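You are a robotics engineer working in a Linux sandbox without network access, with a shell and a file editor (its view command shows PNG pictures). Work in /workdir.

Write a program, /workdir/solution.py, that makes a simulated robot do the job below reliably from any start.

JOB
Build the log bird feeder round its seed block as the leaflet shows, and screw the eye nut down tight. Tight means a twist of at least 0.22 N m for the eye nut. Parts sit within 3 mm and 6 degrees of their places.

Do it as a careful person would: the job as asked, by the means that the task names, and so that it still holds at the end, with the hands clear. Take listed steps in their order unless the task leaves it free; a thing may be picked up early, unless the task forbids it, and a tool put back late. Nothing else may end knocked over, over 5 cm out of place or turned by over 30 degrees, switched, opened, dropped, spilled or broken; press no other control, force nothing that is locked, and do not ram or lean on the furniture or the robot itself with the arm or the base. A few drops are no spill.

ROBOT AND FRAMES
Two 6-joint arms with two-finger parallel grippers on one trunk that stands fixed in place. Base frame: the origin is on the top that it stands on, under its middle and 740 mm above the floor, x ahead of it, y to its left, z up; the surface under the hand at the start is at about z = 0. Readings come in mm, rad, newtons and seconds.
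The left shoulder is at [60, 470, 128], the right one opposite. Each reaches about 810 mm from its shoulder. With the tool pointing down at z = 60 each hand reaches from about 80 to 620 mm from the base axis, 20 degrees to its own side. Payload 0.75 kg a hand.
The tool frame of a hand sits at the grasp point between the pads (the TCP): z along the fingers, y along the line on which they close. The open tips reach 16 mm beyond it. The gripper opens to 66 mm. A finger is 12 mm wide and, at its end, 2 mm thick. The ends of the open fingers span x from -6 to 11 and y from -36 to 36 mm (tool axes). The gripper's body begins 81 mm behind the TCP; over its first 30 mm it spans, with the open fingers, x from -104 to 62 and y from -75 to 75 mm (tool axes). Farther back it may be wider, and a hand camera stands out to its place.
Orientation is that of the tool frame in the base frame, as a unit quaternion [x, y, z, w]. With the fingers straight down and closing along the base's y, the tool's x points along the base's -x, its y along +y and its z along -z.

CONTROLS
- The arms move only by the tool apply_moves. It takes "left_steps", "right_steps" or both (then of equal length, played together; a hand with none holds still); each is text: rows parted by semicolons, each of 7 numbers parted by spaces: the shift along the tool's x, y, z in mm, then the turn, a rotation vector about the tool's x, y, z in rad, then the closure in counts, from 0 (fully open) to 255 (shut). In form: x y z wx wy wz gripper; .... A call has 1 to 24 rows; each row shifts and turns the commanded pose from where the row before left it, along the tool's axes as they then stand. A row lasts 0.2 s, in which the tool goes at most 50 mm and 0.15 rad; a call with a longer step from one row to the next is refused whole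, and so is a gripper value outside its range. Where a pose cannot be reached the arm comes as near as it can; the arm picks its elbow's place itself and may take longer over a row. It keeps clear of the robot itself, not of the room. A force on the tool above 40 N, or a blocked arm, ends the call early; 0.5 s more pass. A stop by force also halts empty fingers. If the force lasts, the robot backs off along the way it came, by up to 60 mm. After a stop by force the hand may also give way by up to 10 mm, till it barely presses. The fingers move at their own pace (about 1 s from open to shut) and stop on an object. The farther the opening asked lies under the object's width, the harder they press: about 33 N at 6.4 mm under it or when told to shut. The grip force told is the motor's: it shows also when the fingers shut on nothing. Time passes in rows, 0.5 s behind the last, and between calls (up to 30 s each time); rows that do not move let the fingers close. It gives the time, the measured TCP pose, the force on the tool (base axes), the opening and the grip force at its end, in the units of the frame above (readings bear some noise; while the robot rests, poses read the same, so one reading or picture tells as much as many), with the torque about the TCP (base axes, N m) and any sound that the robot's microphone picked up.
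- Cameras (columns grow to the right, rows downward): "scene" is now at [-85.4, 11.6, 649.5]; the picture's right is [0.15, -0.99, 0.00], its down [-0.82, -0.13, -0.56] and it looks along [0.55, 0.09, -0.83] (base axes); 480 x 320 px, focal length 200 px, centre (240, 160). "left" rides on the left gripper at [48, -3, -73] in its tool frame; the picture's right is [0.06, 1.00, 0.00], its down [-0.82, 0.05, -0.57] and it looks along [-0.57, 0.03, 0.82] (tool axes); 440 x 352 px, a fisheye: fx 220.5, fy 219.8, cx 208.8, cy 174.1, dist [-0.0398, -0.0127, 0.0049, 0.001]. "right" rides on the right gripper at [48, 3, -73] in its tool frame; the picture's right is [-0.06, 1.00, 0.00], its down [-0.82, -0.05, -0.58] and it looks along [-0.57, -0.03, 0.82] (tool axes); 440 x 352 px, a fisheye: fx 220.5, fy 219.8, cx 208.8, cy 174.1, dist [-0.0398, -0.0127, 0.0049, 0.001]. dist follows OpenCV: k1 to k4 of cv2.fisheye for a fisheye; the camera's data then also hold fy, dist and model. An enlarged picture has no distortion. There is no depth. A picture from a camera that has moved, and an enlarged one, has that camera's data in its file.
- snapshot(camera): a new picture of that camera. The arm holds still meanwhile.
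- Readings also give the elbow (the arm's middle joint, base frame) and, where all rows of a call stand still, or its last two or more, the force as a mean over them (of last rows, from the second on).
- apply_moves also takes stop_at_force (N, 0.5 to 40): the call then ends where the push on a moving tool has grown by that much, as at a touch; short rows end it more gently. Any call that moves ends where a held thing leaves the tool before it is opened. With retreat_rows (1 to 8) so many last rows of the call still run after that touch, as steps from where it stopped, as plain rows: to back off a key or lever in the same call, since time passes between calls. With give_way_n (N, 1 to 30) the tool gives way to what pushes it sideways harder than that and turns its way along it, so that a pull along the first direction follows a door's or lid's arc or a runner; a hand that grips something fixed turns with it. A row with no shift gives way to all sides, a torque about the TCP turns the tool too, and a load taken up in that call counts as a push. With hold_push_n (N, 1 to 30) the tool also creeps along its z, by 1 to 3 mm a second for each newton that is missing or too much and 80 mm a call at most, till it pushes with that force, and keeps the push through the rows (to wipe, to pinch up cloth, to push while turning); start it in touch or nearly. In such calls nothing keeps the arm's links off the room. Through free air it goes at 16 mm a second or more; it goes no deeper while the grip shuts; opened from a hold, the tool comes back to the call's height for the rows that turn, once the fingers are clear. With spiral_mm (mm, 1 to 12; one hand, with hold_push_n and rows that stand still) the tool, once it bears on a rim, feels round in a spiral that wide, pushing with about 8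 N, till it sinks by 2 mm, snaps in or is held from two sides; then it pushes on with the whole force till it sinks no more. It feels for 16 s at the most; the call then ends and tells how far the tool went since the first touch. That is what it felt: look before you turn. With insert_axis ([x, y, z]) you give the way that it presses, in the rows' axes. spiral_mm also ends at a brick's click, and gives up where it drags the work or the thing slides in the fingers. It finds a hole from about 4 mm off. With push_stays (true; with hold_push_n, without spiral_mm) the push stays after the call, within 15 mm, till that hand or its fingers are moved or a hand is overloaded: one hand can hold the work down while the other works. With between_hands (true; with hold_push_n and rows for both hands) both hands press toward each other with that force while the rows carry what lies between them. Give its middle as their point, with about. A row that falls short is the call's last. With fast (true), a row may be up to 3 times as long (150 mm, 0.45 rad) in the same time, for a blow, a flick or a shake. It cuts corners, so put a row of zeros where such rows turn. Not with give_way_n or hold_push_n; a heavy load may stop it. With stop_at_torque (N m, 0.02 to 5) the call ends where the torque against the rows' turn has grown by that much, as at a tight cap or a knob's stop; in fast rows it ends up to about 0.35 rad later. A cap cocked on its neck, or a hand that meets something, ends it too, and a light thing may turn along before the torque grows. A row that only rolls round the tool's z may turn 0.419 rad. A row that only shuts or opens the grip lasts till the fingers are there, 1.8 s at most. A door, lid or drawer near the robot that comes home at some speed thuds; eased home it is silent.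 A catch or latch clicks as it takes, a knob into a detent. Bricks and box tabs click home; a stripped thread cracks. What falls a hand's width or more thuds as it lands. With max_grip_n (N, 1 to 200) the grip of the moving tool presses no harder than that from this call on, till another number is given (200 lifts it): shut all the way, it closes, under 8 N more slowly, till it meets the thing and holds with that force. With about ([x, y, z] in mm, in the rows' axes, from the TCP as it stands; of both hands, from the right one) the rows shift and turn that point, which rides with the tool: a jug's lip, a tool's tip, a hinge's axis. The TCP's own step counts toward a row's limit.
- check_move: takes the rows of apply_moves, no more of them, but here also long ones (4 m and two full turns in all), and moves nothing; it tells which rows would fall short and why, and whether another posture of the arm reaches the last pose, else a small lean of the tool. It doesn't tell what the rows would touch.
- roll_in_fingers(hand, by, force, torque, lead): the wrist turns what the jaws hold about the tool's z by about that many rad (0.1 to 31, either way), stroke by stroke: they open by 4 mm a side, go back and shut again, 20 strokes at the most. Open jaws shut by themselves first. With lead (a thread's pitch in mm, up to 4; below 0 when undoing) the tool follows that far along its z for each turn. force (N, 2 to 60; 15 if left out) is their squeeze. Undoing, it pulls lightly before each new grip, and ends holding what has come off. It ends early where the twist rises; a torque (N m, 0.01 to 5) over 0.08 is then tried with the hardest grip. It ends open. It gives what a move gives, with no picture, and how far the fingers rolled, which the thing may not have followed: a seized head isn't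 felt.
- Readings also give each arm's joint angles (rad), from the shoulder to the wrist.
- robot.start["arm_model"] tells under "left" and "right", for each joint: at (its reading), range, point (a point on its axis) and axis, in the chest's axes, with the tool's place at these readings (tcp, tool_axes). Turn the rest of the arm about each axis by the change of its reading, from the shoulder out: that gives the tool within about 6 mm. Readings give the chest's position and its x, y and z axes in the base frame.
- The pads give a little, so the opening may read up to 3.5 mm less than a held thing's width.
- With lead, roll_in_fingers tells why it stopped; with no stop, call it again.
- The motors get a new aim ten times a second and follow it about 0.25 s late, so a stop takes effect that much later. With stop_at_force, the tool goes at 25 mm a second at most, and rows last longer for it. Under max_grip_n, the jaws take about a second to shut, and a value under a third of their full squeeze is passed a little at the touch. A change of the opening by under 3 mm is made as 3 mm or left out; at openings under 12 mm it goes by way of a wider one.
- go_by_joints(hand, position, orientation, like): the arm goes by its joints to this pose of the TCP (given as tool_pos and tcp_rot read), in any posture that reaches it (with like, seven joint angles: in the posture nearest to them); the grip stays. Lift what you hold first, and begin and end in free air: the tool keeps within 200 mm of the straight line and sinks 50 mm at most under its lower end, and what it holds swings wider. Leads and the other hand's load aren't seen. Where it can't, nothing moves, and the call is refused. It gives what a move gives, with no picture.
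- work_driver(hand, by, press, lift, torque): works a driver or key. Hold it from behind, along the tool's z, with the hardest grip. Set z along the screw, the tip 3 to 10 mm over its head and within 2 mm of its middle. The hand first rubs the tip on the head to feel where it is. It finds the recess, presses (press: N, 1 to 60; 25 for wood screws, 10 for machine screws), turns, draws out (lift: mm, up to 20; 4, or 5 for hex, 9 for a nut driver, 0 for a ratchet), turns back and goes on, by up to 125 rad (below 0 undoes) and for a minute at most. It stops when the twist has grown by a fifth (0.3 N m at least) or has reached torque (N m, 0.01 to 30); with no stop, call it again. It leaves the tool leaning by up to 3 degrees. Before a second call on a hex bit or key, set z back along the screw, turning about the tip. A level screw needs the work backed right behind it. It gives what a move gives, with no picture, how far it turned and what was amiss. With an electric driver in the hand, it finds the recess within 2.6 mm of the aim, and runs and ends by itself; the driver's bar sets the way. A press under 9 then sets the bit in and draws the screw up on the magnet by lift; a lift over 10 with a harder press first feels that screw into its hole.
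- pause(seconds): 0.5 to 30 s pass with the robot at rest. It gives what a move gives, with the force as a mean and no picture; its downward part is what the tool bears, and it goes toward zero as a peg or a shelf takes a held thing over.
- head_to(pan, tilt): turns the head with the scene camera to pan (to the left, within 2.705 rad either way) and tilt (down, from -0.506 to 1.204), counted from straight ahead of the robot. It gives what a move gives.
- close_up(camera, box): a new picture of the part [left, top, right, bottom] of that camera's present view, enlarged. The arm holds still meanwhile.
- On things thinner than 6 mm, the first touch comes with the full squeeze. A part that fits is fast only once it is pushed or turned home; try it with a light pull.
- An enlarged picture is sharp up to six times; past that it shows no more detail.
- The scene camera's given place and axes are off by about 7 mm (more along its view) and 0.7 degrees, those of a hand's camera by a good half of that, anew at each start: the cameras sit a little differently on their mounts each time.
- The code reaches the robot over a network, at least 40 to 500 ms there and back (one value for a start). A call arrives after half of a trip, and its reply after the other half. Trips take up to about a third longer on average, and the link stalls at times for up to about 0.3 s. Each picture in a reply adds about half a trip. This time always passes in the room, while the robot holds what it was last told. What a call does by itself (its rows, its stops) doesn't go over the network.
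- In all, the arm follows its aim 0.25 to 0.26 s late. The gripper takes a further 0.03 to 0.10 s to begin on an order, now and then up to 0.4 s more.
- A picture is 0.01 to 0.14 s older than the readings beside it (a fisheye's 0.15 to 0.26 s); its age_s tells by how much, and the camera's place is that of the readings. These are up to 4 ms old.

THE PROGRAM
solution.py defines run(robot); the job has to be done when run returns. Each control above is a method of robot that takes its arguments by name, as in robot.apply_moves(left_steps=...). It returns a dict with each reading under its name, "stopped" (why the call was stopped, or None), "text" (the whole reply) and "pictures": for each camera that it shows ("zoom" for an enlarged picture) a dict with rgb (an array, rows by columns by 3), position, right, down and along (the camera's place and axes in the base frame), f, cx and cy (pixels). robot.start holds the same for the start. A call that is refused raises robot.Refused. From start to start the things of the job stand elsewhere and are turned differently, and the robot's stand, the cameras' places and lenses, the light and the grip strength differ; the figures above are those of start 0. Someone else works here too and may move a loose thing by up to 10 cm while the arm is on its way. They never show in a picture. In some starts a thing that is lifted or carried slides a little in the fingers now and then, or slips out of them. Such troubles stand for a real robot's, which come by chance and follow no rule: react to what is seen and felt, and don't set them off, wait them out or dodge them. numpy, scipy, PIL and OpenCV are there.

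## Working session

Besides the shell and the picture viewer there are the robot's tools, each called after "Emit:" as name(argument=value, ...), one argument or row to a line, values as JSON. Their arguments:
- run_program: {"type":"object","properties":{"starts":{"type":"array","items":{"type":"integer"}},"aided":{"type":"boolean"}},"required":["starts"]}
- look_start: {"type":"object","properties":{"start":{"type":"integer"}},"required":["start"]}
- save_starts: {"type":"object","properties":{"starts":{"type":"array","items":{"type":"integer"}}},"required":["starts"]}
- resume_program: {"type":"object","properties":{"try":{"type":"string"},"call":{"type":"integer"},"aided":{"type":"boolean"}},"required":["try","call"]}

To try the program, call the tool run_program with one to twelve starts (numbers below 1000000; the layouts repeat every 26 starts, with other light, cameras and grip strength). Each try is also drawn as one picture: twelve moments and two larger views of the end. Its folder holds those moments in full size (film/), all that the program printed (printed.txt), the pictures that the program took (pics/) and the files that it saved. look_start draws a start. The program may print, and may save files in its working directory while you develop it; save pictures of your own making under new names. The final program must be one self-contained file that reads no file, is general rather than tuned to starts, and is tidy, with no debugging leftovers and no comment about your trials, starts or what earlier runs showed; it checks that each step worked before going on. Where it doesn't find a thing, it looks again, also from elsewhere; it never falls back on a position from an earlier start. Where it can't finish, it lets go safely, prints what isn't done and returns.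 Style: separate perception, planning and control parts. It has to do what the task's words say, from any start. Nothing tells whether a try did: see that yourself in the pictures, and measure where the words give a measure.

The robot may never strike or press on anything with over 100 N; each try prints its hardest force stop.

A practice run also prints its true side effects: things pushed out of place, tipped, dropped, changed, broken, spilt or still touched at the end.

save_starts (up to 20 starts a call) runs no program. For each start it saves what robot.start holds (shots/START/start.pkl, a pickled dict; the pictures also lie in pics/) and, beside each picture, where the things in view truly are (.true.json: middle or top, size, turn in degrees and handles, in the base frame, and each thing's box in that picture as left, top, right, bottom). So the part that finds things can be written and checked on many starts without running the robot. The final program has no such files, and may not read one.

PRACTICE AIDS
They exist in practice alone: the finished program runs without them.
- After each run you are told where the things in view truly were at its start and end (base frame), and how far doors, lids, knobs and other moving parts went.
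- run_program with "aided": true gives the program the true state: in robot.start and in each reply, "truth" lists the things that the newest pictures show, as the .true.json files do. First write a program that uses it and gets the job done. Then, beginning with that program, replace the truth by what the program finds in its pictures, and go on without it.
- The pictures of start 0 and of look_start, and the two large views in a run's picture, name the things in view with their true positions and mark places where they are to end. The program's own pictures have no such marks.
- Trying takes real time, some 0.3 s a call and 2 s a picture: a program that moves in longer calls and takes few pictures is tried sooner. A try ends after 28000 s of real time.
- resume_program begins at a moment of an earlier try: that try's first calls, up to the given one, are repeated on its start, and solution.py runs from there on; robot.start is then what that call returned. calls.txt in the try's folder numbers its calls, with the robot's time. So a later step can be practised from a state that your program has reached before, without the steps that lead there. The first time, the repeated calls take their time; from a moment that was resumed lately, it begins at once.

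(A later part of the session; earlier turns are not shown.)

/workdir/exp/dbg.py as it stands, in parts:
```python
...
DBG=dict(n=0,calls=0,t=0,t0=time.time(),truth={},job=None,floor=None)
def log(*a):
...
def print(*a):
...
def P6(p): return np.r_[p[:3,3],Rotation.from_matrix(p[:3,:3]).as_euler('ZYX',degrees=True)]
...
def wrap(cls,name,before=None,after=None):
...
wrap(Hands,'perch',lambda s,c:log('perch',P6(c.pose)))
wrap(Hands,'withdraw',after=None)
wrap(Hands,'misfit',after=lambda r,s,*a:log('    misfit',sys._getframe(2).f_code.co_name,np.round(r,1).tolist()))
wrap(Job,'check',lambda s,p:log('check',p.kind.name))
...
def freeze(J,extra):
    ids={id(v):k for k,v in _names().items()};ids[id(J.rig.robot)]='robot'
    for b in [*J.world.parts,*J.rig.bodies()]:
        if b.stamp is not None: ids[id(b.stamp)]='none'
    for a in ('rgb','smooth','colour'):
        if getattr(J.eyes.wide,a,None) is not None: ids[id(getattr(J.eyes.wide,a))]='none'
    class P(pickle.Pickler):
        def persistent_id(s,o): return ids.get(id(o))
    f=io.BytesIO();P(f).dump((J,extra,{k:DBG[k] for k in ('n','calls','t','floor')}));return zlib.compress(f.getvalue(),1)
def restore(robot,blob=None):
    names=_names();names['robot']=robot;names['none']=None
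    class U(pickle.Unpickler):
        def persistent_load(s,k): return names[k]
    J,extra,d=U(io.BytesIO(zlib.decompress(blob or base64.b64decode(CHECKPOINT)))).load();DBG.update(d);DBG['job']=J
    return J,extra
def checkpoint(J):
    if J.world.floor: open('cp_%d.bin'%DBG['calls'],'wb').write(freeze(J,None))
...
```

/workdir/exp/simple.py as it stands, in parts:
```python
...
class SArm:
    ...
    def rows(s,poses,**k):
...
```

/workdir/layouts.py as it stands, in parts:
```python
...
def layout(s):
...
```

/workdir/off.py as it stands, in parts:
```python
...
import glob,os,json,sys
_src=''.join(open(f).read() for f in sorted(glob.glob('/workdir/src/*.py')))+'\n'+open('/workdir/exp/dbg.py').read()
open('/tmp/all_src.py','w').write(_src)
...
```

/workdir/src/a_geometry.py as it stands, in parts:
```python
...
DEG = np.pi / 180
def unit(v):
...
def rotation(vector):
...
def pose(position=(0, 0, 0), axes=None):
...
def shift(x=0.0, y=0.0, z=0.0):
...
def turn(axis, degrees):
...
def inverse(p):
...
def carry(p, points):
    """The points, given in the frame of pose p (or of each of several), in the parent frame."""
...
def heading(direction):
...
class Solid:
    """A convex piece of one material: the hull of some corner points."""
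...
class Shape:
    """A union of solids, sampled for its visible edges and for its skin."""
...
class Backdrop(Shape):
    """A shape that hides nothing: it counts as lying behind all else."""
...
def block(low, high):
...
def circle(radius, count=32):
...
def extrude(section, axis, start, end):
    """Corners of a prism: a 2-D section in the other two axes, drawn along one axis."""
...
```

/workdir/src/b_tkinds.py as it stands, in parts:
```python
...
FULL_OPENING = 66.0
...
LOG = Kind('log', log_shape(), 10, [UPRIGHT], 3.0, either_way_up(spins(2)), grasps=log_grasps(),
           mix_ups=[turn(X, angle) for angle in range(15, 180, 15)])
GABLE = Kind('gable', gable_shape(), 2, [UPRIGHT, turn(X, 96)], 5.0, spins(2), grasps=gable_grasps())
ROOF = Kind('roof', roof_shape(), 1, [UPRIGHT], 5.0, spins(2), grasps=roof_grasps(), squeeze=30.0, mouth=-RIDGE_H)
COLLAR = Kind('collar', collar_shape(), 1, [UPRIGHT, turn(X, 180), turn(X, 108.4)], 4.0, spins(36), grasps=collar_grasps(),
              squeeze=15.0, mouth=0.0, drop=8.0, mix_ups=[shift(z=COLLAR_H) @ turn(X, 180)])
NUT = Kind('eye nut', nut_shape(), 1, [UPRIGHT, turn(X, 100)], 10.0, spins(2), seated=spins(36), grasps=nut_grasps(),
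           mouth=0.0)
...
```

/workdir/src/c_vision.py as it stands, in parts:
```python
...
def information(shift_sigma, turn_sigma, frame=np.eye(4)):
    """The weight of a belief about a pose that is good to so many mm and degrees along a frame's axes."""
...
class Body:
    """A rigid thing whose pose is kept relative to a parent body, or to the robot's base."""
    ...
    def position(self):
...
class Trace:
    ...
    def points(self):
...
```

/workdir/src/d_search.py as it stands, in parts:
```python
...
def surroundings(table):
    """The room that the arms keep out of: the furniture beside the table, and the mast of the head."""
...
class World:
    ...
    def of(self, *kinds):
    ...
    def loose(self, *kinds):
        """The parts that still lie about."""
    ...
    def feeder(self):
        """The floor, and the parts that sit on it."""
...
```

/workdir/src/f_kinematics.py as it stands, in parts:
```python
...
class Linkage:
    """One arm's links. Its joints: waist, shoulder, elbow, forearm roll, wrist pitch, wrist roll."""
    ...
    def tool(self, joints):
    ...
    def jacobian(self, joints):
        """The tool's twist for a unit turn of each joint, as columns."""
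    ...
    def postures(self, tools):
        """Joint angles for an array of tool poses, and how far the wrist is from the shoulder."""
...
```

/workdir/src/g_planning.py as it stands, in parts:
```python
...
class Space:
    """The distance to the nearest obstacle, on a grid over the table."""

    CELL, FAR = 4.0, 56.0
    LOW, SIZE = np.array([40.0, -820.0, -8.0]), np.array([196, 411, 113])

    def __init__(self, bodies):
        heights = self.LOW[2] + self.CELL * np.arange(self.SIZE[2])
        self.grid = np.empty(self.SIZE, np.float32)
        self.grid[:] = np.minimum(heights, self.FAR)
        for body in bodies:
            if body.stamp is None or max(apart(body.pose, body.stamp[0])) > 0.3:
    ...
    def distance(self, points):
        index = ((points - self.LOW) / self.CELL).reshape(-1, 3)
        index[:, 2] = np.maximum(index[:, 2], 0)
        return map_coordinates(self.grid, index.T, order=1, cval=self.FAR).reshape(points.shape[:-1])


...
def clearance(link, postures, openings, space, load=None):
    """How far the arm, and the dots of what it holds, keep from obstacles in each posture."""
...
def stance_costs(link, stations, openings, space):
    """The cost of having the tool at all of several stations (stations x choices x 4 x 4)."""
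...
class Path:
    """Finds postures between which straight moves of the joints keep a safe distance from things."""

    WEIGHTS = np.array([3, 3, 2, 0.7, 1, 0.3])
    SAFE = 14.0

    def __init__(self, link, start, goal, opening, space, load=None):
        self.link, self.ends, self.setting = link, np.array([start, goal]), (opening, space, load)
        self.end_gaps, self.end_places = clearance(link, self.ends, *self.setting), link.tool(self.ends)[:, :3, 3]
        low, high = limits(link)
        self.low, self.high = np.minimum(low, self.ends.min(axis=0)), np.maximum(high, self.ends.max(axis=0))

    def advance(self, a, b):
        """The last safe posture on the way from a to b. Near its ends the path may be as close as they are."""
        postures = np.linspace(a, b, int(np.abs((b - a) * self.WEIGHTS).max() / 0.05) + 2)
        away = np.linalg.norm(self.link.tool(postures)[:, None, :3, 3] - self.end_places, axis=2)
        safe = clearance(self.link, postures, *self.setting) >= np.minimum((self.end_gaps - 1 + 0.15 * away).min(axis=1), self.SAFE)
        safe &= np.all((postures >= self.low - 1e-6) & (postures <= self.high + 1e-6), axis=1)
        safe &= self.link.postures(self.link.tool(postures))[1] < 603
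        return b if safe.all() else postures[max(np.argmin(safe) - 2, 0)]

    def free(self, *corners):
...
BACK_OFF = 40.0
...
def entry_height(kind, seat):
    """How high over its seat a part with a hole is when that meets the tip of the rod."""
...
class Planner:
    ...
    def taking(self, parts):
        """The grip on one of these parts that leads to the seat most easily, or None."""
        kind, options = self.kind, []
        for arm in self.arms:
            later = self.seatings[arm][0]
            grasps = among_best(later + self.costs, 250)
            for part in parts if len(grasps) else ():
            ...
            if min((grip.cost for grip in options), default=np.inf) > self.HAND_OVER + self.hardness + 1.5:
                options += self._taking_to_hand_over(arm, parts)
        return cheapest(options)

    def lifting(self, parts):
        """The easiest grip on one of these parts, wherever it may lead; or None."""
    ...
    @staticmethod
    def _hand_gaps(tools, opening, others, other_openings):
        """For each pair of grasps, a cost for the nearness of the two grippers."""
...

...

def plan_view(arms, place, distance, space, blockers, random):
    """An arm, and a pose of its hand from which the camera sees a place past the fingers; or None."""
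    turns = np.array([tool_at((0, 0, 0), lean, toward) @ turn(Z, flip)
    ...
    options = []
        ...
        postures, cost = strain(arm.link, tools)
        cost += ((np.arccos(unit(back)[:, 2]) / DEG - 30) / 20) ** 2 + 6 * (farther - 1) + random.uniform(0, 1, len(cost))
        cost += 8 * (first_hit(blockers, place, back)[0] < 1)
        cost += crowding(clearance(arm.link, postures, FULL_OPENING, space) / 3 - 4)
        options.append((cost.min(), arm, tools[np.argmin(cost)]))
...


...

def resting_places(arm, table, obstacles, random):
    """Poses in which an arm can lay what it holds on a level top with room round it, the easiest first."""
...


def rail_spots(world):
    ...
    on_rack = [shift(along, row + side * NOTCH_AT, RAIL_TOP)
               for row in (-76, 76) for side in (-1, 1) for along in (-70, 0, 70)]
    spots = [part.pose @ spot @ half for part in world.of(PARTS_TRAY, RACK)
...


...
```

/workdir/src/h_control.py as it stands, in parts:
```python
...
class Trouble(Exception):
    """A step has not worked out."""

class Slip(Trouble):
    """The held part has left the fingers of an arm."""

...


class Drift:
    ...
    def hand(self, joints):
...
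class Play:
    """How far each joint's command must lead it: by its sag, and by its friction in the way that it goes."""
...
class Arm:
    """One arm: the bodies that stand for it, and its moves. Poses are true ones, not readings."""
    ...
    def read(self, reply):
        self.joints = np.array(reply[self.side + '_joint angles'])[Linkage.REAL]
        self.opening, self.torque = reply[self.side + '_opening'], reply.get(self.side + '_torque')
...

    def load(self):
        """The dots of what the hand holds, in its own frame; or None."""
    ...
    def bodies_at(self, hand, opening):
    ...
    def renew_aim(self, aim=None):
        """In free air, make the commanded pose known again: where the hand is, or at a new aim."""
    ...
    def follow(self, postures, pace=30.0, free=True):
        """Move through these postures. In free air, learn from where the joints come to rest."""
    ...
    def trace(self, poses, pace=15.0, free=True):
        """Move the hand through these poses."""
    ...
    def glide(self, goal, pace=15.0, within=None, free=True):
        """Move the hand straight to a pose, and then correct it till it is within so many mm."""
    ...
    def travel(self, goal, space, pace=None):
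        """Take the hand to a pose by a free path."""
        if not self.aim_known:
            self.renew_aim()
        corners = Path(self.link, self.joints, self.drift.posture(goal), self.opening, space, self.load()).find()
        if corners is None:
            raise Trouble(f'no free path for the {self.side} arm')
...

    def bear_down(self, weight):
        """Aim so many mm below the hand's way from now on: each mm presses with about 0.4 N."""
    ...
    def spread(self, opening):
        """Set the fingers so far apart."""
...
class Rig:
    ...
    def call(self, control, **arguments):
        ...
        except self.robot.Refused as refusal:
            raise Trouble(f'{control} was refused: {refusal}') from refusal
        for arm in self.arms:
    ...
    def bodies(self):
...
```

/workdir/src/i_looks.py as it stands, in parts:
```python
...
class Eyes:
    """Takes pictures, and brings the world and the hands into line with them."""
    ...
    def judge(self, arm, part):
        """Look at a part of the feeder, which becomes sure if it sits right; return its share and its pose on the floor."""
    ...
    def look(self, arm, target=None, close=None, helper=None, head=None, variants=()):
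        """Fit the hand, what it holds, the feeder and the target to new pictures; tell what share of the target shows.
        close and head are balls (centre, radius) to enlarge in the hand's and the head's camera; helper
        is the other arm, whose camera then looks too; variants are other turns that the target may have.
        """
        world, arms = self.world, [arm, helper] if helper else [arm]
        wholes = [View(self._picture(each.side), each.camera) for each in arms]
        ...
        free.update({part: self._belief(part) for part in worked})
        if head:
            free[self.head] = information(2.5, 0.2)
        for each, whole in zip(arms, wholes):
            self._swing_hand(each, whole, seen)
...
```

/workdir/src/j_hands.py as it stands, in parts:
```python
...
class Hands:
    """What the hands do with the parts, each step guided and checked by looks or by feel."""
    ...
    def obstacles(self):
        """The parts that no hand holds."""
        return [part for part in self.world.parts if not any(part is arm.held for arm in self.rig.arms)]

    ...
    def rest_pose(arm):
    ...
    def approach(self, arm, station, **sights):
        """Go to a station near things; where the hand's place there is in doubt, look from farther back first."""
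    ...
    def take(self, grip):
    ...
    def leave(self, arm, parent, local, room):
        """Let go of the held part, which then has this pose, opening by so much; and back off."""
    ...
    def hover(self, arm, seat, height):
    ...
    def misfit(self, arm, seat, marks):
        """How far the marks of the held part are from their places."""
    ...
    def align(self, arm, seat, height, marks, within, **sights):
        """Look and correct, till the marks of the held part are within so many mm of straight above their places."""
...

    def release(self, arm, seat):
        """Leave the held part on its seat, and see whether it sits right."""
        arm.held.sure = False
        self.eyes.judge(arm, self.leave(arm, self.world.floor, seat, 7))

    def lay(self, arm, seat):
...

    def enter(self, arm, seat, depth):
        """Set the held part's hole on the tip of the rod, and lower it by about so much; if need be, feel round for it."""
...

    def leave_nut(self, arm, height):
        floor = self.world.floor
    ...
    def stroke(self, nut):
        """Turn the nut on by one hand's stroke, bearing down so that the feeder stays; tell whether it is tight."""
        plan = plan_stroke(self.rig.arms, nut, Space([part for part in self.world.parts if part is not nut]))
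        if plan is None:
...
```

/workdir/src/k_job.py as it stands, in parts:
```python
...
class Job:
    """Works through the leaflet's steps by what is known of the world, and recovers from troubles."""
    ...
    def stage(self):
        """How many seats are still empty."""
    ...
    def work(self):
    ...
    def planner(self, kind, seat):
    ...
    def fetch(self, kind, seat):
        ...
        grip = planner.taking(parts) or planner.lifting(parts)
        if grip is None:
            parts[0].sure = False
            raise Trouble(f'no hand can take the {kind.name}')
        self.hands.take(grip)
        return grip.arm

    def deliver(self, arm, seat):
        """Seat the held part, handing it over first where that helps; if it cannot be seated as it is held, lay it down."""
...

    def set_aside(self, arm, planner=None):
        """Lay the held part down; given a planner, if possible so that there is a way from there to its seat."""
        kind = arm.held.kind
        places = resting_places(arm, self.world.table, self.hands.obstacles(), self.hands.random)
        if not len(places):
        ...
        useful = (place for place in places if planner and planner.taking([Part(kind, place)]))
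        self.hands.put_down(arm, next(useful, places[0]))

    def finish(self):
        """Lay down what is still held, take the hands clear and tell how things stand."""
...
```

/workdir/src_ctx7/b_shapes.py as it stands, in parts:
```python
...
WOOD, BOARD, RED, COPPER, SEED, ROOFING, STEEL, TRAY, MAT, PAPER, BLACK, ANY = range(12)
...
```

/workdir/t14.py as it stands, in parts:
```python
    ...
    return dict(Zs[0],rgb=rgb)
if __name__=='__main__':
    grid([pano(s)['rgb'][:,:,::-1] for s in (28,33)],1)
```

```bash
cd /workdir; cat > /tmp/ed.py <<'EOF'
def sub(f,a,b,n=1):
    p='/workdir/src/'+f if not f.startswith('/') else f;s=open(p).read();assert s.count(a)>=1,(f,a);assert n!=1 or s.count(a)==1,(f,a,s.count(a));open(p,'w').write(s.replace(a,b))
def cut(f,a,b,new):
    p='/workdir/src/'+f if not f.startswith('/') else f;s=open(p).read();i=s.index(a);j=s.index(b,i);open(p,'w').write(s[:i]+new+s[j:])
EOF
cat > /tmp/e1.py <<'EOF'
import sys;sys.path.insert(0,'/tmp')
from ed import *
sub('g_planning.py',"""        index = ((points - self.LOW) / self.CELL).reshape(-1, 3)
        index[:, 2] = np.maximum(index[:, 2], 0)
        return map_coordinates(self.grid, index.T, order=1, cval=self.FAR).reshape(points.shape[:-1])""",
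"""        index = ((points - self.LOW) / self.CELL).reshape(-1, 3)
        return map_coordinates(self.grid, index.T, order=1, mode='nearest').reshape(points.shape[:-1])""")
sub('g_planning.py',"SAFE = 14.0","SAFE = 20.0")
sub('g_planning.py',"""        safe = clearance(self.link, postures, *self.setting) >= np.minimum((self.end_gaps - 1 + 0.15 * away).min(axis=1), self.SAFE)
""","""        least = (self.end_gaps - 1 + 0.2 * np.maximum(away - 25, 0)).min(axis=1)
        safe = clearance(self.link, postures, *self.setting) >= np.minimum(least, self.SAFE)
""")
sub('g_planning.py','''def plan_view(arms, place, distance, space, blockers, random):
    """An arm, and a pose of its hand from which the camera sees a place past the fingers; or None."""''',
'''def plan_view(arms, place, distance, space, blockers, random, slant=30.0):
    """An arm, and a pose of its hand from which the camera sees a place past the fingers; or None.

    The line of sight is to be about so many degrees off the vertical.
    """''')
sub('g_planning.py',"/ DEG - 30) / 20) ** 2","/ DEG - slant) / 20) ** 2")
sub('g_planning.py',"FULL_OPENING, space) / 3 - 4)","FULL_OPENING, space) / 3.5 - 6)")
sub('g_planning.py',"for row in (-76, 76)","for row in (-RACK_ROW, RACK_ROW)")
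sub('g_planning.py',"def resting_places(",'''def elbow_room(part):
    """The room round a part that a hand may need to take it."""
    return Body(pose(part.middle * (1, 1, 0)), Shape([Solid(extrude(circle(130, 12), 2, 0, 25), ANY)], step=100.0))


def resting_places(''')
sub('h_control.py','''class Slip(Trouble):''','''class Refusal(Trouble):
    """The robot has refused a call, and has not moved."""


class Slip(Trouble):''')
sub('h_control.py',"raise Trouble(f'{control} was refused","raise Refusal(f'{control} was refused")
sub('h_control.py',"""        if not self.aim_known:
            self.renew_aim()
        corners""","""        if not self.aim_known:
            with contextlib.suppress(Refusal):
                self.renew_aim()
        corners""")
sub('h_control.py',"    def bear_down(self, weight):",'''    def dip(self, depth):
        """Lower the hand by the shoulder alone. The other joints are held by their friction, and so add no scatter."""
        step = np.eye(6)[1] * depth / -self.link.jacobian(self.joints)[2, 1]
        self.follow((self.joints + step)[None], pace=3.0, free=False)

    def bear_down(self, weight):''')
sub('i_looks.py',"""        if head:
            free[self.head] = information(2.5, 0.2)
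        for each""","""        if target is world.floor:
            free.update({part: information(1.5, 2.0) for part in world.feeder() if part.kind in (ROOF, COLLAR)})
        if head:
            free[self.head] = information(2.5, 0.2)
        for each""")
sub('i_looks.py',"""whose camera then looks too; variants are other turns that the target may have.
""","""whose camera then looks too; variants are other turns that the target may have.
        With the floor as the target, the roof and the collar are fitted anew in their play round the rod.
""")
sub('j_hands.py','''        """The parts that no hand holds."""
        return [part for part in self.world.parts if not any(part is arm.held for arm in self.rig.arms)]''',
'''        """The surroundings, and the parts that no hand holds."""
        held = [arm.held for arm in self.rig.arms]
        return [body for body in (self.world.room, *self.world.parts) if body not in held]''')
sub('j_hands.py',"Space([part for part in self.world.parts if part is not nut])","Space([body for body in self.obstacles() if body is not nut])")
sub('j_hands.py','''    def release(self, arm, seat):
        """Leave the held part on its seat, and see whether it sits right."""
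        arm.held.sure = False
        self.eyes.judge(arm, self.leave(arm, self.world.floor, seat, 7))
''','''    def release(self, arm, seat, helper=None):
        """Leave the held part on its seat, and see whether it sits right."""
        arm.held.sure = False
        self.eyes.judge(helper or arm, self.leave(arm, self.world.floor, seat, 7))
''')
cut('j_hands.py',"    def enter(self","    def leave_nut(",'''    def watch(self, arm, seat):
        """Bring the other hand's camera to where it sees the held part come down on its seat; return that arm or None."""
        helper, seated = self.rig.other(arm), self.hover(arm, seat, 0)
        stations = (arm.hand.pose, seated, seated @ shift(z=-BACK_OFF))
        busy = [body for station in stations for body in arm.bodies_at(station, arm.opening)]
        space, place = Space([*self.obstacles(), *busy, arm.held]), carry(self.world.floor.pose, 130 * Z)
        plan = plan_view([helper], place, 230.0, space, busy, self.random, slant=70.0)
        if plan:
            helper.travel(plan[1], self.space(helper))
            helper.spread(FULL_OPENING)
        return plan and helper

    def sight_rod(self, arm, above, rod):
        """From beside a station above it, look past the held part at the tip of the rod."""
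        aside = np.maximum(arm.camera.pose[:3, 1], (-1, -1, 0))
        stations = np.array([shift(*(aside * distance)) @ above for distance in (25, 15, 0)])
        arm.glide(stations[np.argmax(np.isfinite(stance_costs(arm.link, stations[None], arm.opening, self.space(arm))))])
        for _ in range(2):
            self.eyes.look(arm, self.world.floor, close=(rod - 5 * Z, 35.0))

    def enter(self, arm, seat, depth):
        """Set the held part's hole on the tip of the rod, and lower it by about so much; return the arm that watches.

        The roof hides the feeder from the hand that holds it, so the other hand watches. After
        two misses the aim is varied in a widening spiral.
        """
        kind, floor = arm.held.kind, self.world.floor
        top, mouth, rod = entry_height(kind, seat), [kind.mouth * Z], carry(floor.pose, ROD_TOP * Z)
        self.approach(arm, self.hover(arm, seat, top + 15))
        helper = self.watch(arm, seat) if kind is ROOF else None
        self.eyes.look(arm, helper=helper, head=(rod - 90 * Z, 150.0))
        close = {ROOF: (rod - 80 * Z, 125.0), COLLAR: (rod, 40.0), NUT: (rod, 40.0)}.get(kind)
        sights = dict(helper=helper, head=(rod - 20 * Z, 110.0), close=close)
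        reach = rod - arm.link.shoulder
        lead = -3 * reach * (1, 1, 0) * reach[2] / (reach[:2] @ reach[:2])
        for attempt in range(8):
            if kind in (COLLAR, NUT) and attempt % 3 == 0:
                self.sight_rod(arm, self.hover(arm, seat, top + 15), rod)
            scatter = rotation(2.4 * attempt * Z)[0] * (attempt > 1) * (0.6 + 0.2 * attempt)
            aim = shift(*((lead + scatter) @ floor.pose[:3, :3])) @ seat
            arm.glide(self.hover(arm, aim, top + 3))
            self.align(arm, aim, top + 3, mouth, 0.5, **sights)
            arm.dip(self.misfit(arm, seat, mouth)[0, 2] - top + depth + 3)
            self.eyes.look(arm, **sights)
            error = self.misfit(arm, seat, mouth)[0]
            if error[2] < top - depth / 2 and np.linalg.norm(error[:2]) < 5:
                return helper
            arm.dip(error[2] - top - 5)
        raise Trouble(f'the {kind.name} does not go over the rod')

    def thread(self, arm, seat):
        """Lower the held part down the rod onto its seat."""
        helper = self.enter(arm, seat, 6.0)
        top, drop = entry_height(arm.held.kind, seat), arm.held.kind.drop
        for height in np.linspace(top, 12, int(top / 50) + 1)[1:]:
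            arm.glide(self.hover(arm, seat, height), pace=10.0, free=False)
            self.eyes.look(arm)
        arm.glide(self.hover(arm, seat, drop), pace=4.0, free=False)
        self.release(arm, seat, helper)

    def start_nut(self, arm, seat):
        """Set the nut on the rod and give it its first turn; a light pull then shows whether the thread has caught."""
        for _ in range(3):
            self.enter(arm, seat, 2.0)
            arm.trace([self.hover(arm, seat @ turn(Z, -angle), -5) for angle in range(0, 76, 3)], free=False)
            height = arm.held.position[2]
            arm.dip(-8.0)
            if arm.held.position[2] < height + 3.5:
                arm.dip(0.0)
                self.leave_nut(arm, ROD_TOP - 2)
                return
        raise Trouble('the thread of the eye nut does not catch')

''')
sub('k_job.py',"""        if grip is None:
            parts[0].sure = False
            raise""","""        if grip is None:
            parts[0].sure = False
            if self.tries[self.stage()] > 1:
                self.make_room(parts[0])
            raise""")
sub('k_job.py',"    def deliver(self, arm, seat):",'''    def make_room(self, part):
        """Move the nearest of the loose parts round this one to somewhere else."""
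        def gap(other):
            return other.shape.distance(carry(inverse(other.pose) @ part.pose, part.kind.dots)).min()

        for other in sorted((other for other in self.world.loose() if other is not part and gap(other) < 80), key=gap):
            grip = self.planner(other.kind, inverse(self.world.floor.pose) @ other.pose).lifting([other])
            if grip:
                self.hands.take(grip)
                self.set_aside(grip.arm, avoid=[elbow_room(part)])
                return

    def deliver(self, arm, seat):''')
sub('k_job.py',"def set_aside(self, arm, planner=None):","def set_aside(self, arm, planner=None, avoid=()):")
sub('k_job.py',"resting_places(arm, self.world.table, self.hands.obstacles(), self.hands.random)","resting_places(arm, self.world.table, [*self.hands.obstacles(), *avoid], self.hands.random)")
D='/workdir/exp/dbg.py'
sub(D,"for b in [*J.world.parts,*J.rig.bodies()]:\n        if b.stamp","for b in [*J.world.parts,*J.rig.bodies(),J.world.room]:\n        if b and b.stamp")
sub(D,"DBG.update(d);DBG['job']=J\n","DBG.update(d);DBG['job']=J\n    if not hasattr(J.world,'room'): J.world.room=surroundings(J.world.table)\n")
sub(D,"wrap(Hands,'withdraw',after=None)\n","""wrap(Hands,'watch',after=lambda r,s,*a:log('watch',r and P6(r.camera.pose)))
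wrap(Hands,'sight_rod',after=lambda r,s,*a:log('  sighted',[(p.kind.name,P6(p.local)) for p in s.world.feeder() if p.kind in (ROOF,COLLAR)]))
_dip=Arm.dip
def dip(s,d):
    p=s.hand.position;_dip(s,d);log('    dip %.1f moved'%d,s.hand.position-p)
Arm.dip=dip
wrap(Job,'make_room',lambda s,p:log('make room',p.kind.name))
""")
EOF
python3 /tmp/e1.py; python3 build.py && python3 -c "
import time;t=time.time();import solution;print(time.time()-t)"; grep -n "def distance" -A8 src/a_geometry.py; ls runs/041_start54/cp_* runs/041_start57/cp_* runs/041_start61/cp_* | tr '\n' ' ' | sed 's/runs\/041_start//g'
```

```text
1.5489811897277832
200:    def distance(self, points):
201-        """A lower bound of how far the points lie outside."""
202-        return np.min([-solid.depth(points) for solid in self.solids], axis=0)
203-
204-    def dots(self, spacing):
205-        """Points about so far apart that cover the surface, its edges included."""
206-        points = np.vstack([self.corners, self.points[self.sharp], self.skin])
207-        tree, open_ = cKDTree(points), np.ones(len(points), bool)
208-        chosen = []
54/cp_113.bin 54/cp_132.bin 54/cp_151.bin 54/cp_171.bin 54/cp_190.bin 54/cp_225.bin 54/cp_253.bin 54/cp_276.bin 54/cp_312.bin 54/cp_342.bin 54/cp_365.bin 54/cp_395.bin 54/cp_655.bin 54/cp_69.bin 54/cp_717.bin 54/cp_734.bin 54/cp_780.bin 54/cp_797.bin 54/cp_814.bin 57/cp_1015.bin 57/cp_1037.bin 57/cp_104.bin 57/cp_1057.bin 57/cp_1080.bin 57/cp_1098.bin 57/cp_1119.bin 57/cp_1138.bin 57/cp_1160.bin 57/cp_1178.bin 57/cp_1203.bin 57/cp_1222.bin 57/cp_1245.bin 57/cp_125.bin 57/cp_1263.bin 57/cp_1288.bin 57/cp_1308.bin 57/cp_1329.bin 57/cp_1348.bin 57/cp_1371.bin 57/cp_1393.bin 57/cp_1416.bin 57/cp_144.bin 57/cp_169.bin 57/cp_192.bin 57/cp_234.bin 57/cp_256.bin 57/cp_290.bin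 57/cp_315.bin 57/cp_356.bin 57/cp_387.bin 57/cp_428.bin 57/cp_660.bin 57/cp_746.bin 57/cp_817.bin 57/cp_83.bin 57/cp_876.bin 57/cp_898.bin 57/cp_916.bin 57/cp_941.bin 57/cp_946.bin 57/cp_975.bin 57/cp_997.bin 61/cp_122.bin 61/cp_145.bin 61/cp_165.bin 61/cp_188.bin 61/cp_206.bin 61/cp_225.bin 61/cp_249.bin 61/cp_268.bin 61/cp_287.bin 61/cp_310.bin 61/cp_349.bin 61/cp_383.bin 61/cp_453.bin 61/cp_466.bin 61/cp_498.bin 61/cp_609.bin 61/cp_672.bin 61/cp_682.bin 61/cp_691.bin 61/cp_701.bin 61/cp_710.bin 61/cp_720.bin 61/cp_730.bin 61/cp_732.bin 61/cp_734.bin 61/cp_94.bin 
```

```bash
cd /workdir; cat layouts.py; for f in t27.py t28.py t29.py; do echo "== $f"; head -c 1500 $f; done; cat dev.py | head -20
```

```text
"""approximate true worlds of the 26 layouts, for offline planner tests"""
from dev import *
def truth(s):
    T={}
    for c in ['scene','left','right']:
        for t in json.load(open(f'/workdir/shots/{s}/pics/000_{c}.true.json'))['things']: T[(t['name'],tuple(t['centre']))]=t
    return list(T.values())
NAMED={'feeder floor':FLOOR,'notched log':LOG,'gable':GABLE,'seed block':SEED_BLOCK,'feeder roof':ROOF,'copper collar':COLLAR,'eye nut':NUT}
def from_truth(t):
    k=NAMED[t['name']];s=k.shape
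    R=turn(Z,t['yaw']+(90 if k is ROOF else 0))@turn(X,0 if k is ROOF else t['tilt'])
    return Part(k,shift(*t['centre'])@R@shift(*(-(s.low+s.high)/2)))
def layout(s):
    B=[from_truth(t) for t in truth(s) if t['name'] in NAMED]
    logs=[b for b in B if b.kind is LOG and b.position[2]>20]
    c=(np.min([b.position for b in logs],0)+np.max([b.position for b in logs],0))/2;yaw=wrapped(heading(logs[0].pose[:3,0])-90,180)
    B.append(Part(RACK,shift(c[0],c[1])@turn(Z,yaw)))
    g=min([b for b in B if b.kind is GABLE],key=lambda b:b.position[1])
    B.append(Part(PARTS_TRAY,shift(*g.position[:2])@turn(Z,wrapped(heading(g.pose[:3,0]),180))@shift(45,132)))
    B.append(Part(LEAFLET,shift(285,0)))
    return B
_st=pickle.load(open('/workdir/shots/1/start.pkl','rb'))
LINK={h:Linkage(_st['arm_model'][h],_st['chest position']) for h in ('left','right')}
== t27.py
from dev import *
from layouts import layout
import t14
class FakeRig:
    arms=[]
    def bodies(s): return []
import dev
_lower=dev.lower
def lower2(part,eye,grounds):
    b=part.position.copy();_lower(part,eye,grounds)
    if part.kind in (GABLE,ROOF,PARTS_TRAY): print('  lower',part.kind.name,b,part.position,P6(part.pose)[3:],len(grounds))
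dev.lower=lower2
ims=[]
for s in map(int,sys.argv[1:]):
    p,Zs=pickle.load(open(f'runs/012_start{s}/data.pkl','rb'))
    w=World();e=Eyes(FakeRig(),w);e._picture=lambda c,box=None:p
    e._panorama=lambda:View(t14.pano(s),e.head)
    e._survey_anew();T=layout(s%26)
    for tray in w.of(PARTS_TRAY):
        print('tray',P6(tray.pose),[P6(inverse(tray.pose)@g.pose) for g in w.of(GABLE,ROOF)])
    print([ (b.kind.name,P6(b.pose)) for b in T if b.kind in (GABLE,ROOF,PARTS_TRAY)])
    v=e._panorama();ims.append(overlay(v,w.parts,[],1))
grid(ims,1)
== t28.py
from dev import *
from layouts import layout
import t14,dev
class FakeRig:
    arms=[]
    def bodies(s): return []
_find=Search.find
def find(self,kind):
    r=_find(self,kind)
    if kind is PARTS_TRAY:
        g=self.guesses(kind,kind.rests[0]);print('tray',r[1],r[0] and P6(r[0].pose),[(P6(p)[[0,1,3]].round(),round(float(x),2)) for p,x in zip(*g)])
        T=[b for b in layout(S%26) if b.kind is PARTS_TRAY][0]
        print(' true gain',self.gain(kind,T.pose[None]),P6(T.pose))
        px=self.view.project(carry(T.pose,np.array([[40,-60,10.7],[60,20,10.7]])));c=(self.view.sample(self.view.smooth,px[None])[0]+6)*self.view.parent.gains+2
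        print(np.log(c[:,0]/c[:,1]),np.log(c[:,2]/c[:,1]),np.log(c[:,1]),self.view.likeness(px,TRAY))
    return r
Search.find=find
for S in map(int,sys.argv[1:]):
    p,Zs=pickle.load(open(f'runs/012_start{S}/data.pkl','rb'))
    w=World();e=Eyes(FakeRig(),w);e._picture=lambda c,box=None:p
    e._panorama=lambda:View(t14.pano(S),e.head)
    e._survey_anew()
v=e._panorama();print([p.kind.name for p in w.parts])
se=Search(v,[w.table,*[p for p in w.parts if p.kind is not PARTS_TRAY]],1);g=se._gains()
im=(np.clip(g[:,TRAY],-1,1)*127+128).reshape(se.size[::-1]).astype(np.uint8)
T=[b for b in layout(S%26) if b.kind is PARTS_TRAY][0]
o=overlay(v,[T,Part(PARTS_TRAY,shift(476,314,0)@turn(Z,-58))],[],1)
grid([cv2.cvtColor(cv2.resize(im,None,fx=2,fy=2),cv2.COLOR_GRAY2BGR)[100:500,:900],o[100:500,:900]],1)
print(PARTS_TRAY.looks.skin[:160][:,2].round())== t29.py
from off import *
J,_=thaw('041_start63','cp_422');w=J.world
print(w.table.shape.solids[0].corners[w.table.shape.solids[0].corners[:,2]==0])
kind,seats=w.open_steps()[0];g=w.loose(GABLE)[0]
pl=J.planner(kind,seats[0]);print(P6(g.pose),P6(w.of(ROOF)[0].pose))
idx=np.flatnonzero(GABLE.widths>50)
for arm in J.rig.arms:
    print(arm.side,'seating by peak',pl.seatings[arm][0][idx].min())
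    at=(g.pose@GABLE.tools[idx]);post,c=strain(arm.link,at)
    gap=clearance(arm.link,post,np.full(len(idx),66.),pl.space)
    ok=np.isfinite(c);print(np.c_[c,gap][ok].T)
    for k in np.flatnonzero(ok)[:4]:
        d=carry(at[k],GRIPPER.dots(66.));e=pl.space.distance(d)-GRIPPER.margins;m=np.argmin(e);print(P6(at[k]),d[m],e[m],[(p.kind.name,round(float(p.shape.distance(carry(inverse(p.pose),d[m][None]))[0]),1)) for p in w.parts if p.shape.distance(carry(inverse(p.pose),d[m][None]))[0]<8])
"""development loader: exec the src modules into one namespace"""
import glob,os,json,pickle,sys,time
_src=''.join(open(f).read() for f in sorted(glob.glob('/workdir/src/*.py')))
open('/tmp/all_src.py','w').write(_src)
exec(compile(_src,'/tmp/all_src.py','exec'))
np.set_printoptions(precision=2,suppress=True,linewidth=220)
def load_pic(path):
    d=json.load(open(path.replace('.png','.json')))
    d={k:(np.array(v) if isinstance(v,list) else v) for k,v in d.items()}
    d['rgb']=cv2.imread(path)[:,:,::-1].copy()
    return d
def grid(ims,cols,out='/workdir/m.png'):
    h=max(i.shape[0] for i in ims);w=max(i.shape[1] for i in ims)
    M=np.zeros((h*((len(ims)+cols-1)//cols),w*cols,3),np.uint8)
    for k,i in enumerate(ims): M[k//cols*h:k//cols*h+i.shape[0],k%cols*w:k%cols*w+i.shape[1]]=i
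    cv2.imwrite(out,M)
def overlay(view,bodies,blockers=(),S=2,crop=None):
    im=cv2.resize(view.rgb[:,:,::-1].clip(0,255).astype(np.uint8),None,fx=S,fy=S,interpolation=cv2.INTER_CUBIC)
    tr=Trace(view,list(bodies),[*bodies,*[b for b in blockers if b not in bodies]])
    if len(tr.local):
```

```bash
cd /workdir; cat > mock.py <<'EOF'
"""dry run of planning+control on true layouts with a perfect arm and no vision: mock.py LAYOUTS"""
import dev,traceback
from dev import *
from layouts import layout
class Robot:
    class Refused(Exception): pass
    def __init__(s,n):
        s.start=pickle.load(open(f'/workdir/shots/{n}/start.pkl','rb'))
        s.link={h:Linkage(s.start['arm_model'][h],s.start['chest position']) for h in('left','right')}
        s.q={h:np.array(s.start[h+'_joint angles'])[Linkage.REAL] for h in s.link};s.op={h:66. for h in s.link}
        s.aim={h:s.link[h].tool(s.q[h]) for h in s.link};s.rows=0;s.calls=0
    def reply(s):
        r={'stopped':None};s.calls+=1
        for h in s.link:
            q=np.zeros(7);q[Linkage.REAL]=s.q[h];r[h+'_joint angles']=q;r[h+'_opening']=s.op[h];r[h+'_torque']=[0,0,0.4+(s.strokes>3)]
        return r
    strokes=0
    def go_by_joints(s,hand,position,orientation,like):
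        s.aim[hand]=pose(position,Rotation.from_quat(orientation).as_matrix());s.q[hand]=s.link[hand].postures(s.aim[hand])[0];return s.reply()
    def apply_moves(s,max_grip_n=None,**k):
        (key,rows),=k.items();h=key.split('_')[0]
        for row in rows.split(';'):
            v=np.array(row.split(),float);s.aim[h]=s.aim[h]@pose(v[:3],rotation(v[3:6]));s.rows+=1
        s.q[h]=s.link[h].postures(s.aim[h])[0]
        s.op[h]=66*(1-v[6]/255) if v[6]<255 else s.width[h]-1.5
        return s.reply()
dev.Play.commands=lambda s,start,p:p
dev.Play.learn=lambda *a:None
dev.Play.sag=np.zeros(6)
def look(s,arm,target=None,**k):
    arm.drift.covariance*=0.01;return 1.0
Eyes.look=look;Eyes.survey=lambda s:setattr(s.world,'stale',False)
_close=Hands.close_on
def close_on(s,grip,*a,**k): s.rig.robot.width[grip.arm.side]=grip.width;return _close(s,grip,*a,**k)
Hands.close_on=close_on
def explore(s,arm,kind,place):
    for p in s.world.loose(kind):
        if np.linalg.norm(p.middle-place)<30: p.sure=True
Eyes.explore=explore
_dip=Arm.dip
Arm.dip=lambda s,d:_dip(s,d if d>-7.9 or d<-8.1 else 0)
NOTE=[]
def note(cls,name,f):
    old=getattr(cls,name)
    def new(s,*a,**k):
        r=old(s,*a,**k);NOTE.append(f(r,s,*a));return r
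    setattr(cls,name,new)
note(Hands,'hand_over',lambda r,s,a,p,g:'H'+g.arm.held.kind.name[:3])
note(Hands,'put_down',lambda *a:'PUT')
note(Hands,'watch',lambda r,s,*a:'watch(%s)'%(r and '%s slant %.0f az %.0f d %.0f'%(r.side[0],np.degrees(np.arccos(unit(r.camera.position-carry(s.world.floor.pose,130*Z))[2])),heading(r.camera.position-s.world.floor.position),np.linalg.norm(r.camera.position-carry(s.world.floor.pose,130*Z)))))
note(Hands,'view',lambda r,s,place,d,part=None:'v%s%.1f'%(part and part.kind.name[:1],np.linalg.norm(r.camera.position-place)/d) if r else 'NOVIEW')
_stroke=Hands.stroke
def stroke(s,nut): s.rig.robot.strokes+=1;_stroke(s,nut);return s.rig.robot.strokes>4
Hands.stroke=stroke
def make(n):
    rb=Robot(n);rb.width={};J=Job(rb);w=J.world;w.parts=layout(n)
    w.table=Body(np.eye(4),Backdrop([Solid(block((100,-596,-2),(695,628,0)),MAT)],step=40.));w.room=surroundings(w.table)
    for p in w.of(LOG,GABLE,ROOF): p.sure=p.pose[2,2]>0.9 and p.position[2]>RAIL_TOP+5
    for arm in J.rig.arms: arm.renew_aim(J.hands.rest_pose(arm))
    return J
if __name__=='__main__':
  for n in map(int,sys.argv[1:]):
    t=time.time();J=make(n);NOTE.clear();print('== layout',n,flush=True)
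    try: J.work();J.finish()
    except Exception: traceback.print_exc()
    print(' '.join(NOTE),'| calls',J.rig.robot.calls,'rows',J.rig.robot.rows,'cpu %.0f'%(time.time()-t),flush=True)
EOF
export OMP_NUM_THREADS=1 OPENBLAS_NUM_THREADS=1; (timeout 560 python3 mock.py 17 2 5 > /tmp/mA.txt 2>&1 & timeout 560 python3 mock.py 9 11 13 > /tmp/mB.txt 2>&1; wait); cat /tmp/mA.txt /tmp/mB.txt | cut -c1-300
```

```text
== layout 17
Trouble: no seed block is to be found
Trouble: no seed block is to be found
Trouble: no seed block is to be found
Trouble: no seed block is to be found
Trouble: no seed block is to be found
Trouble: no seed block is to be found
Trouble: no seed block is to be found
Trouble: no seed block is to be found
Trouble: no seed block is to be found
Trouble: no seed block is to be found
Trouble: no seed block is to be found
Trouble: no seed block is to be found
Not done. Still to be put in place: 1 x seed block, 2 x log, 2 x log, 2 x log, 2 x log, 2 x log, 2 x gable, 1 x roof, 1 x collar, 1 x eye nut; then the eye nut has to be tightened.
NOVIEW NOVIEW NOVIEW NOVIEW NOVIEW NOVIEW NOVIEW NOVIEW NOVIEW NOVIEW NOVIEW NOVIEW NOVIEW NOVIEW NOVIEW NOVIEW NOVIEW NOVIEW NOVIEW NOVIEW NOVIEW NOVIEW NOVIEW NOVIEW NOVIEW NOVIEW NOVIEW NOVIEW NOVIEW NOVIEW NOVIEW NOVIEW NOVIEW NOVIEW NOVIEW NOVIEW NOVIEW NOVIEW NOVIEW NOVIEW NOVIEW NOVIEW NOVIEW
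== layout 2
Trouble: no seed block is to be found
Trouble: no seed block is to be found
Trouble: no seed block is to be found
Trouble: no seed block is to be found
Trouble: no seed block is to be found
Trouble: no seed block is to be found
Trouble: no seed block is to be found
Trouble: no seed block is to be found
Trouble: no seed block is to be found
Trouble: no seed block is to be found
Trouble: no seed block is to be found
Trouble: no seed block is to be found
Not done. Still to be put in place: 1 x seed block, 2 x log, 2 x log, 2 x log, 2 x log, 2 x log, 2 x gable, 1 x roof, 1 x collar, 1 x eye nut; then the eye nut has to be tightened.
NOVIEW NOVIEW NOVIEW NOVIEW NOVIEW NOVIEW NOVIEW NOVIEW NOVIEW NOVIEW NOVIEW NOVIEW NOVIEW NOVIEW NOVIEW NOVIEW NOVIEW NOVIEW NOVIEW NOVIEW NOVIEW NOVIEW NOVIEW NOVIEW NOVIEW NOVIEW NOVIEW NOVIEW NOVIEW NOVIEW NOVIEW NOVIEW NOVIEW NOVIEW NOVIEW NOVIEW NOVIEW NOVIEW NOVIEW NOVIEW NOVIEW NOVIEW NOVIEW
== layout 5
Trouble: no seed block is to be found
Trouble: no seed block is to be found
Trouble: no seed block is to be found
Trouble: no seed block is to be found
Trouble: no seed block is to be found
Trouble: no seed block is to be found
Trouble: no seed block is to be found
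Trouble: no seed block is to be found
Trouble: no seed block is to be found
Trouble: no seed block is to be found
Trouble: no seed block is to be found
Trouble: no seed block is to be found
Not done. Still to be put in place: 1 x seed block, 2 x log, 2 x log, 2 x log, 2 x log, 2 x log, 2 x gable, 1 x roof, 1 x collar, 1 x eye nut; then the eye nut has to be tightened.
NOVIEW NOVIEW NOVIEW NOVIEW NOVIEW NOVIEW NOVIEW NOVIEW NOVIEW NOVIEW NOVIEW NOVIEW NOVIEW NOVIEW NOVIEW NOVIEW NOVIEW NOVIEW NOVIEW NOVIEW NOVIEW NOVIEW NOVIEW NOVIEW NOVIEW NOVIEW NOVIEW NOVIEW NOVIEW NOVIEW NOVIEW NOVIEW NOVIEW NOVIEW NOVIEW NOVIEW NOVIEW NOVIEW NOVIEW NOVIEW NOVIEW NOVIEW NOVIEW
== layout 9
Trouble: no seed block is to be found
Trouble: no seed block is to be found
Trouble: no seed block is to be found
Trouble: no seed block is to be found
Trouble: no seed block is to be found
Trouble: no seed block is to be found
Trouble: no seed block is to be found
Trouble: no seed block is to be found
Trouble: no seed block is to be found
Trouble: no seed block is to be found
Trouble: no seed block is to be found
Trouble: no seed block is to be found
Not done. Still to be put in place: 1 x seed block, 2 x log, 2 x log, 2 x log, 2 x log, 2 x log, 2 x gable, 1 x roof, 1 x collar, 1 x eye nut; then the eye nut has to be tightened.
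NOVIEW NOVIEW NOVIEW NOVIEW NOVIEW NOVIEW NOVIEW NOVIEW NOVIEW NOVIEW NOVIEW NOVIEW NOVIEW NOVIEW NOVIEW NOVIEW NOVIEW NOVIEW NOVIEW NOVIEW NOVIEW NOVIEW NOVIEW NOVIEW NOVIEW NOVIEW NOVIEW NOVIEW NOVIEW NOVIEW NOVIEW NOVIEW NOVIEW NOVIEW NOVIEW NOVIEW NOVIEW NOVIEW NOVIEW NOVIEW NOVIEW NOVIEW NOVIEW
== layout 11
Trouble: no seed block is to be found
Trouble: no seed block is to be found
Trouble: no seed block is to be found
Trouble: no seed block is to be found
Trouble: no seed block is to be found
Trouble: no seed block is to be found
Trouble: no seed block is to be found
Trouble: no seed block is to be found
Trouble: no seed block is to be found
Trouble: no seed block is to be found
Trouble: no seed block is to be found
Trouble: no seed block is to be found
Not done. Still to be put in place: 1 x seed block, 2 x log, 2 x log, 2 x log, 2 x log, 2 x log, 2 x gable, 1 x roof, 1 x collar, 1 x eye nut; then the eye nut has to be tightened.
NOVIEW NOVIEW NOVIEW NOVIEW NOVIEW NOVIEW NOVIEW NOVIEW NOVIEW NOVIEW NOVIEW NOVIEW NOVIEW NOVIEW NOVIEW NOVIEW NOVIEW NOVIEW NOVIEW NOVIEW NOVIEW NOVIEW NOVIEW NOVIEW NOVIEW NOVIEW NOVIEW NOVIEW NOVIEW NOVIEW NOVIEW NOVIEW NOVIEW NOVIEW NOVIEW NOVIEW NOVIEW NOVIEW NOVIEW NOVIEW NOVIEW NOVIEW NOVIEW
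== layout 13
Trouble: no seed block is to be found
Trouble: no seed block is to be found
Trouble: no seed block is to be found
Trouble: no seed block is to be found
Trouble: no seed block is to be found
Trouble: no seed block is to be found
Trouble: no seed block is to be found
Trouble: no seed block is to be found
Trouble: no seed block is to be found
Trouble: no seed block is to be found
Trouble: no seed block is to be found
Trouble: no seed block is to be found
Not done. Still to be put in place: 1 x seed block, 2 x log, 2 x log, 2 x log, 2 x log, 2 x log, 2 x gable, 1 x roof, 1 x collar, 1 x eye nut; then the eye nut has to be tightened.
NOVIEW NOVIEW NOVIEW NOVIEW NOVIEW NOVIEW NOVIEW NOVIEW NOVIEW NOVIEW NOVIEW NOVIEW NOVIEW NOVIEW NOVIEW NOVIEW NOVIEW NOVIEW NOVIEW NOVIEW NOVIEW NOVIEW NOVIEW NOVIEW NOVIEW NOVIEW NOVIEW NOVIEW NOVIEW NOVIEW NOVIEW NOVIEW NOVIEW NOVIEW NOVIEW NOVIEW NOVIEW NOVIEW NOVIEW NOVIEW NOVIEW NOVIEW NOVIEW
```

```bash
cd /workdir; sed -i 's/CELL, FAR = 4.0, 56.0/CELL, FAR = 4.0, 68.0/' src/g_planning.py
export OMP_NUM_THREADS=1 OPENBLAS_NUM_THREADS=1; (timeout 560 python3 mock.py 17 2 5 > /tmp/mA.txt 2>&1 & timeout 560 python3 mock.py 9 11 13 > /tmp/mB.txt 2>&1; wait); cat /tmp/mA.txt /tmp/mB.txt | uniq -c | cut -c1-250
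```

```text
      1 == layout 17
     12 Trouble: no eye nut is to be found
      1 Not done. Still to be put in place: 1 x eye nut; then the eye nut has to be tightened.
      1 vs1.3 Hlog Hlog watch(r slant 93 az -101 d 230) vc1.3 vNone1.0 vNone1.0 vNone1.0 vNone1.0 vNone1.0 vNone1.0 vNone1.3 vNone1.0 vNone1.0 vNone1.0 vNone1.0 vNone1.0 vNone1.0 vNone1.0 vNone1.0 vNone1.0 vNone1.0 vNone1.0 vNone1.0 vNone1.3 vNone1.0
      1 == layout 2
     12 Trouble: no eye nut is to be found
      1 Not done. Still to be put in place: 1 x eye nut; then the eye nut has to be tightened.
      1 vs1.3 Hlog Hlog watch(r slant 93 az -101 d 230) vc1.3 vNone1.0 vNone1.0 vNone1.0 vNone1.0 vNone1.0 vNone1.0 vNone1.0 vNone1.0 vNone1.0 vNone1.0 vNone1.0 vNone1.0 vNone1.0 vNone1.0 vNone1.0 vNone1.0 vNone1.0 vNone1.0 vNone1.0 vNone1.0 vNone1.0
      1 == layout 5
     12 Trouble: no collar is to be found
      1 Not done. Still to be put in place: 1 x collar, 1 x eye nut; then the eye nut has to be tightened.
      1 vs1.3 Hlog Hlog Hlog vg1.0 Hgab watch(r slant 93 az -81 d 230) vNone1.0 vNone1.0 vNone1.0 vNone1.0 vNone1.0 vNone1.3 vNone1.0 vNone1.0 vNone1.0 vNone1.0 vNone1.0 vNone1.0 vNone1.0 vNone1.0 vNone1.0 vNone1.0 vNone1.0 vNone1.0 vNone1.3 vNone1.0
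      1 == layout 9
     12 Trouble: no collar is to be found
      1 Not done. Still to be put in place: 1 x collar, 1 x eye nut; then the eye nut has to be tightened.
      1 vs1.3 PUT vr1.0 Hroo watch(l slant 93 az 101 d 230) vNone1.0 vNone1.0 vNone1.0 vNone1.0 vNone1.0 vNone1.0 vNone1.0 vNone1.3 vNone1.0 vNone1.0 vNone1.0 vNone1.0 vNone1.0 vNone1.0 vNone1.0 vNone1.0 vNone1.0 vNone1.0 vNone1.0 vNone1.0 vNone1.3 v
      1 == layout 11
     12 Trouble: no eye nut is to be found
      1 Not done. Still to be put in place: 1 x eye nut; then the eye nut has to be tightened.
      1 vs1.3 vl1.0 Hlog Hlog Hlog vg1.0 watch(r slant 93 az -81 d 230) vc1.3 vNone1.0 vNone1.0 vNone1.0 vNone1.0 vNone1.0 vNone1.0 vNone1.0 vNone1.0 vNone1.0 vNone1.0 vNone1.0 vNone1.0 vNone1.0 vNone1.0 vNone1.0 vNone1.0 vNone1.0 vNone1.0 vNone1.0 v
      1 == layout 13
     12 Trouble: no eye nut is to be found
      1 Not done. Still to be put in place: 1 x eye nut; then the eye nut has to be tightened.
      1 vs1.3 Hlog Hlog watch(r slant 93 az -101 d 230) vc1.3 vNone1.0 vNone1.0 vNone1.0 vNone1.0 vNone1.0 vNone1.3 vNone1.3 vNone1.0 vNone1.0 vNone1.0 vNone1.0 vNone1.0 vNone1.0 vNone1.0 vNone1.0 vNone1.0 vNone1.0 vNone1.0 vNone1.3 vNone1.3 vNone1.0
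```

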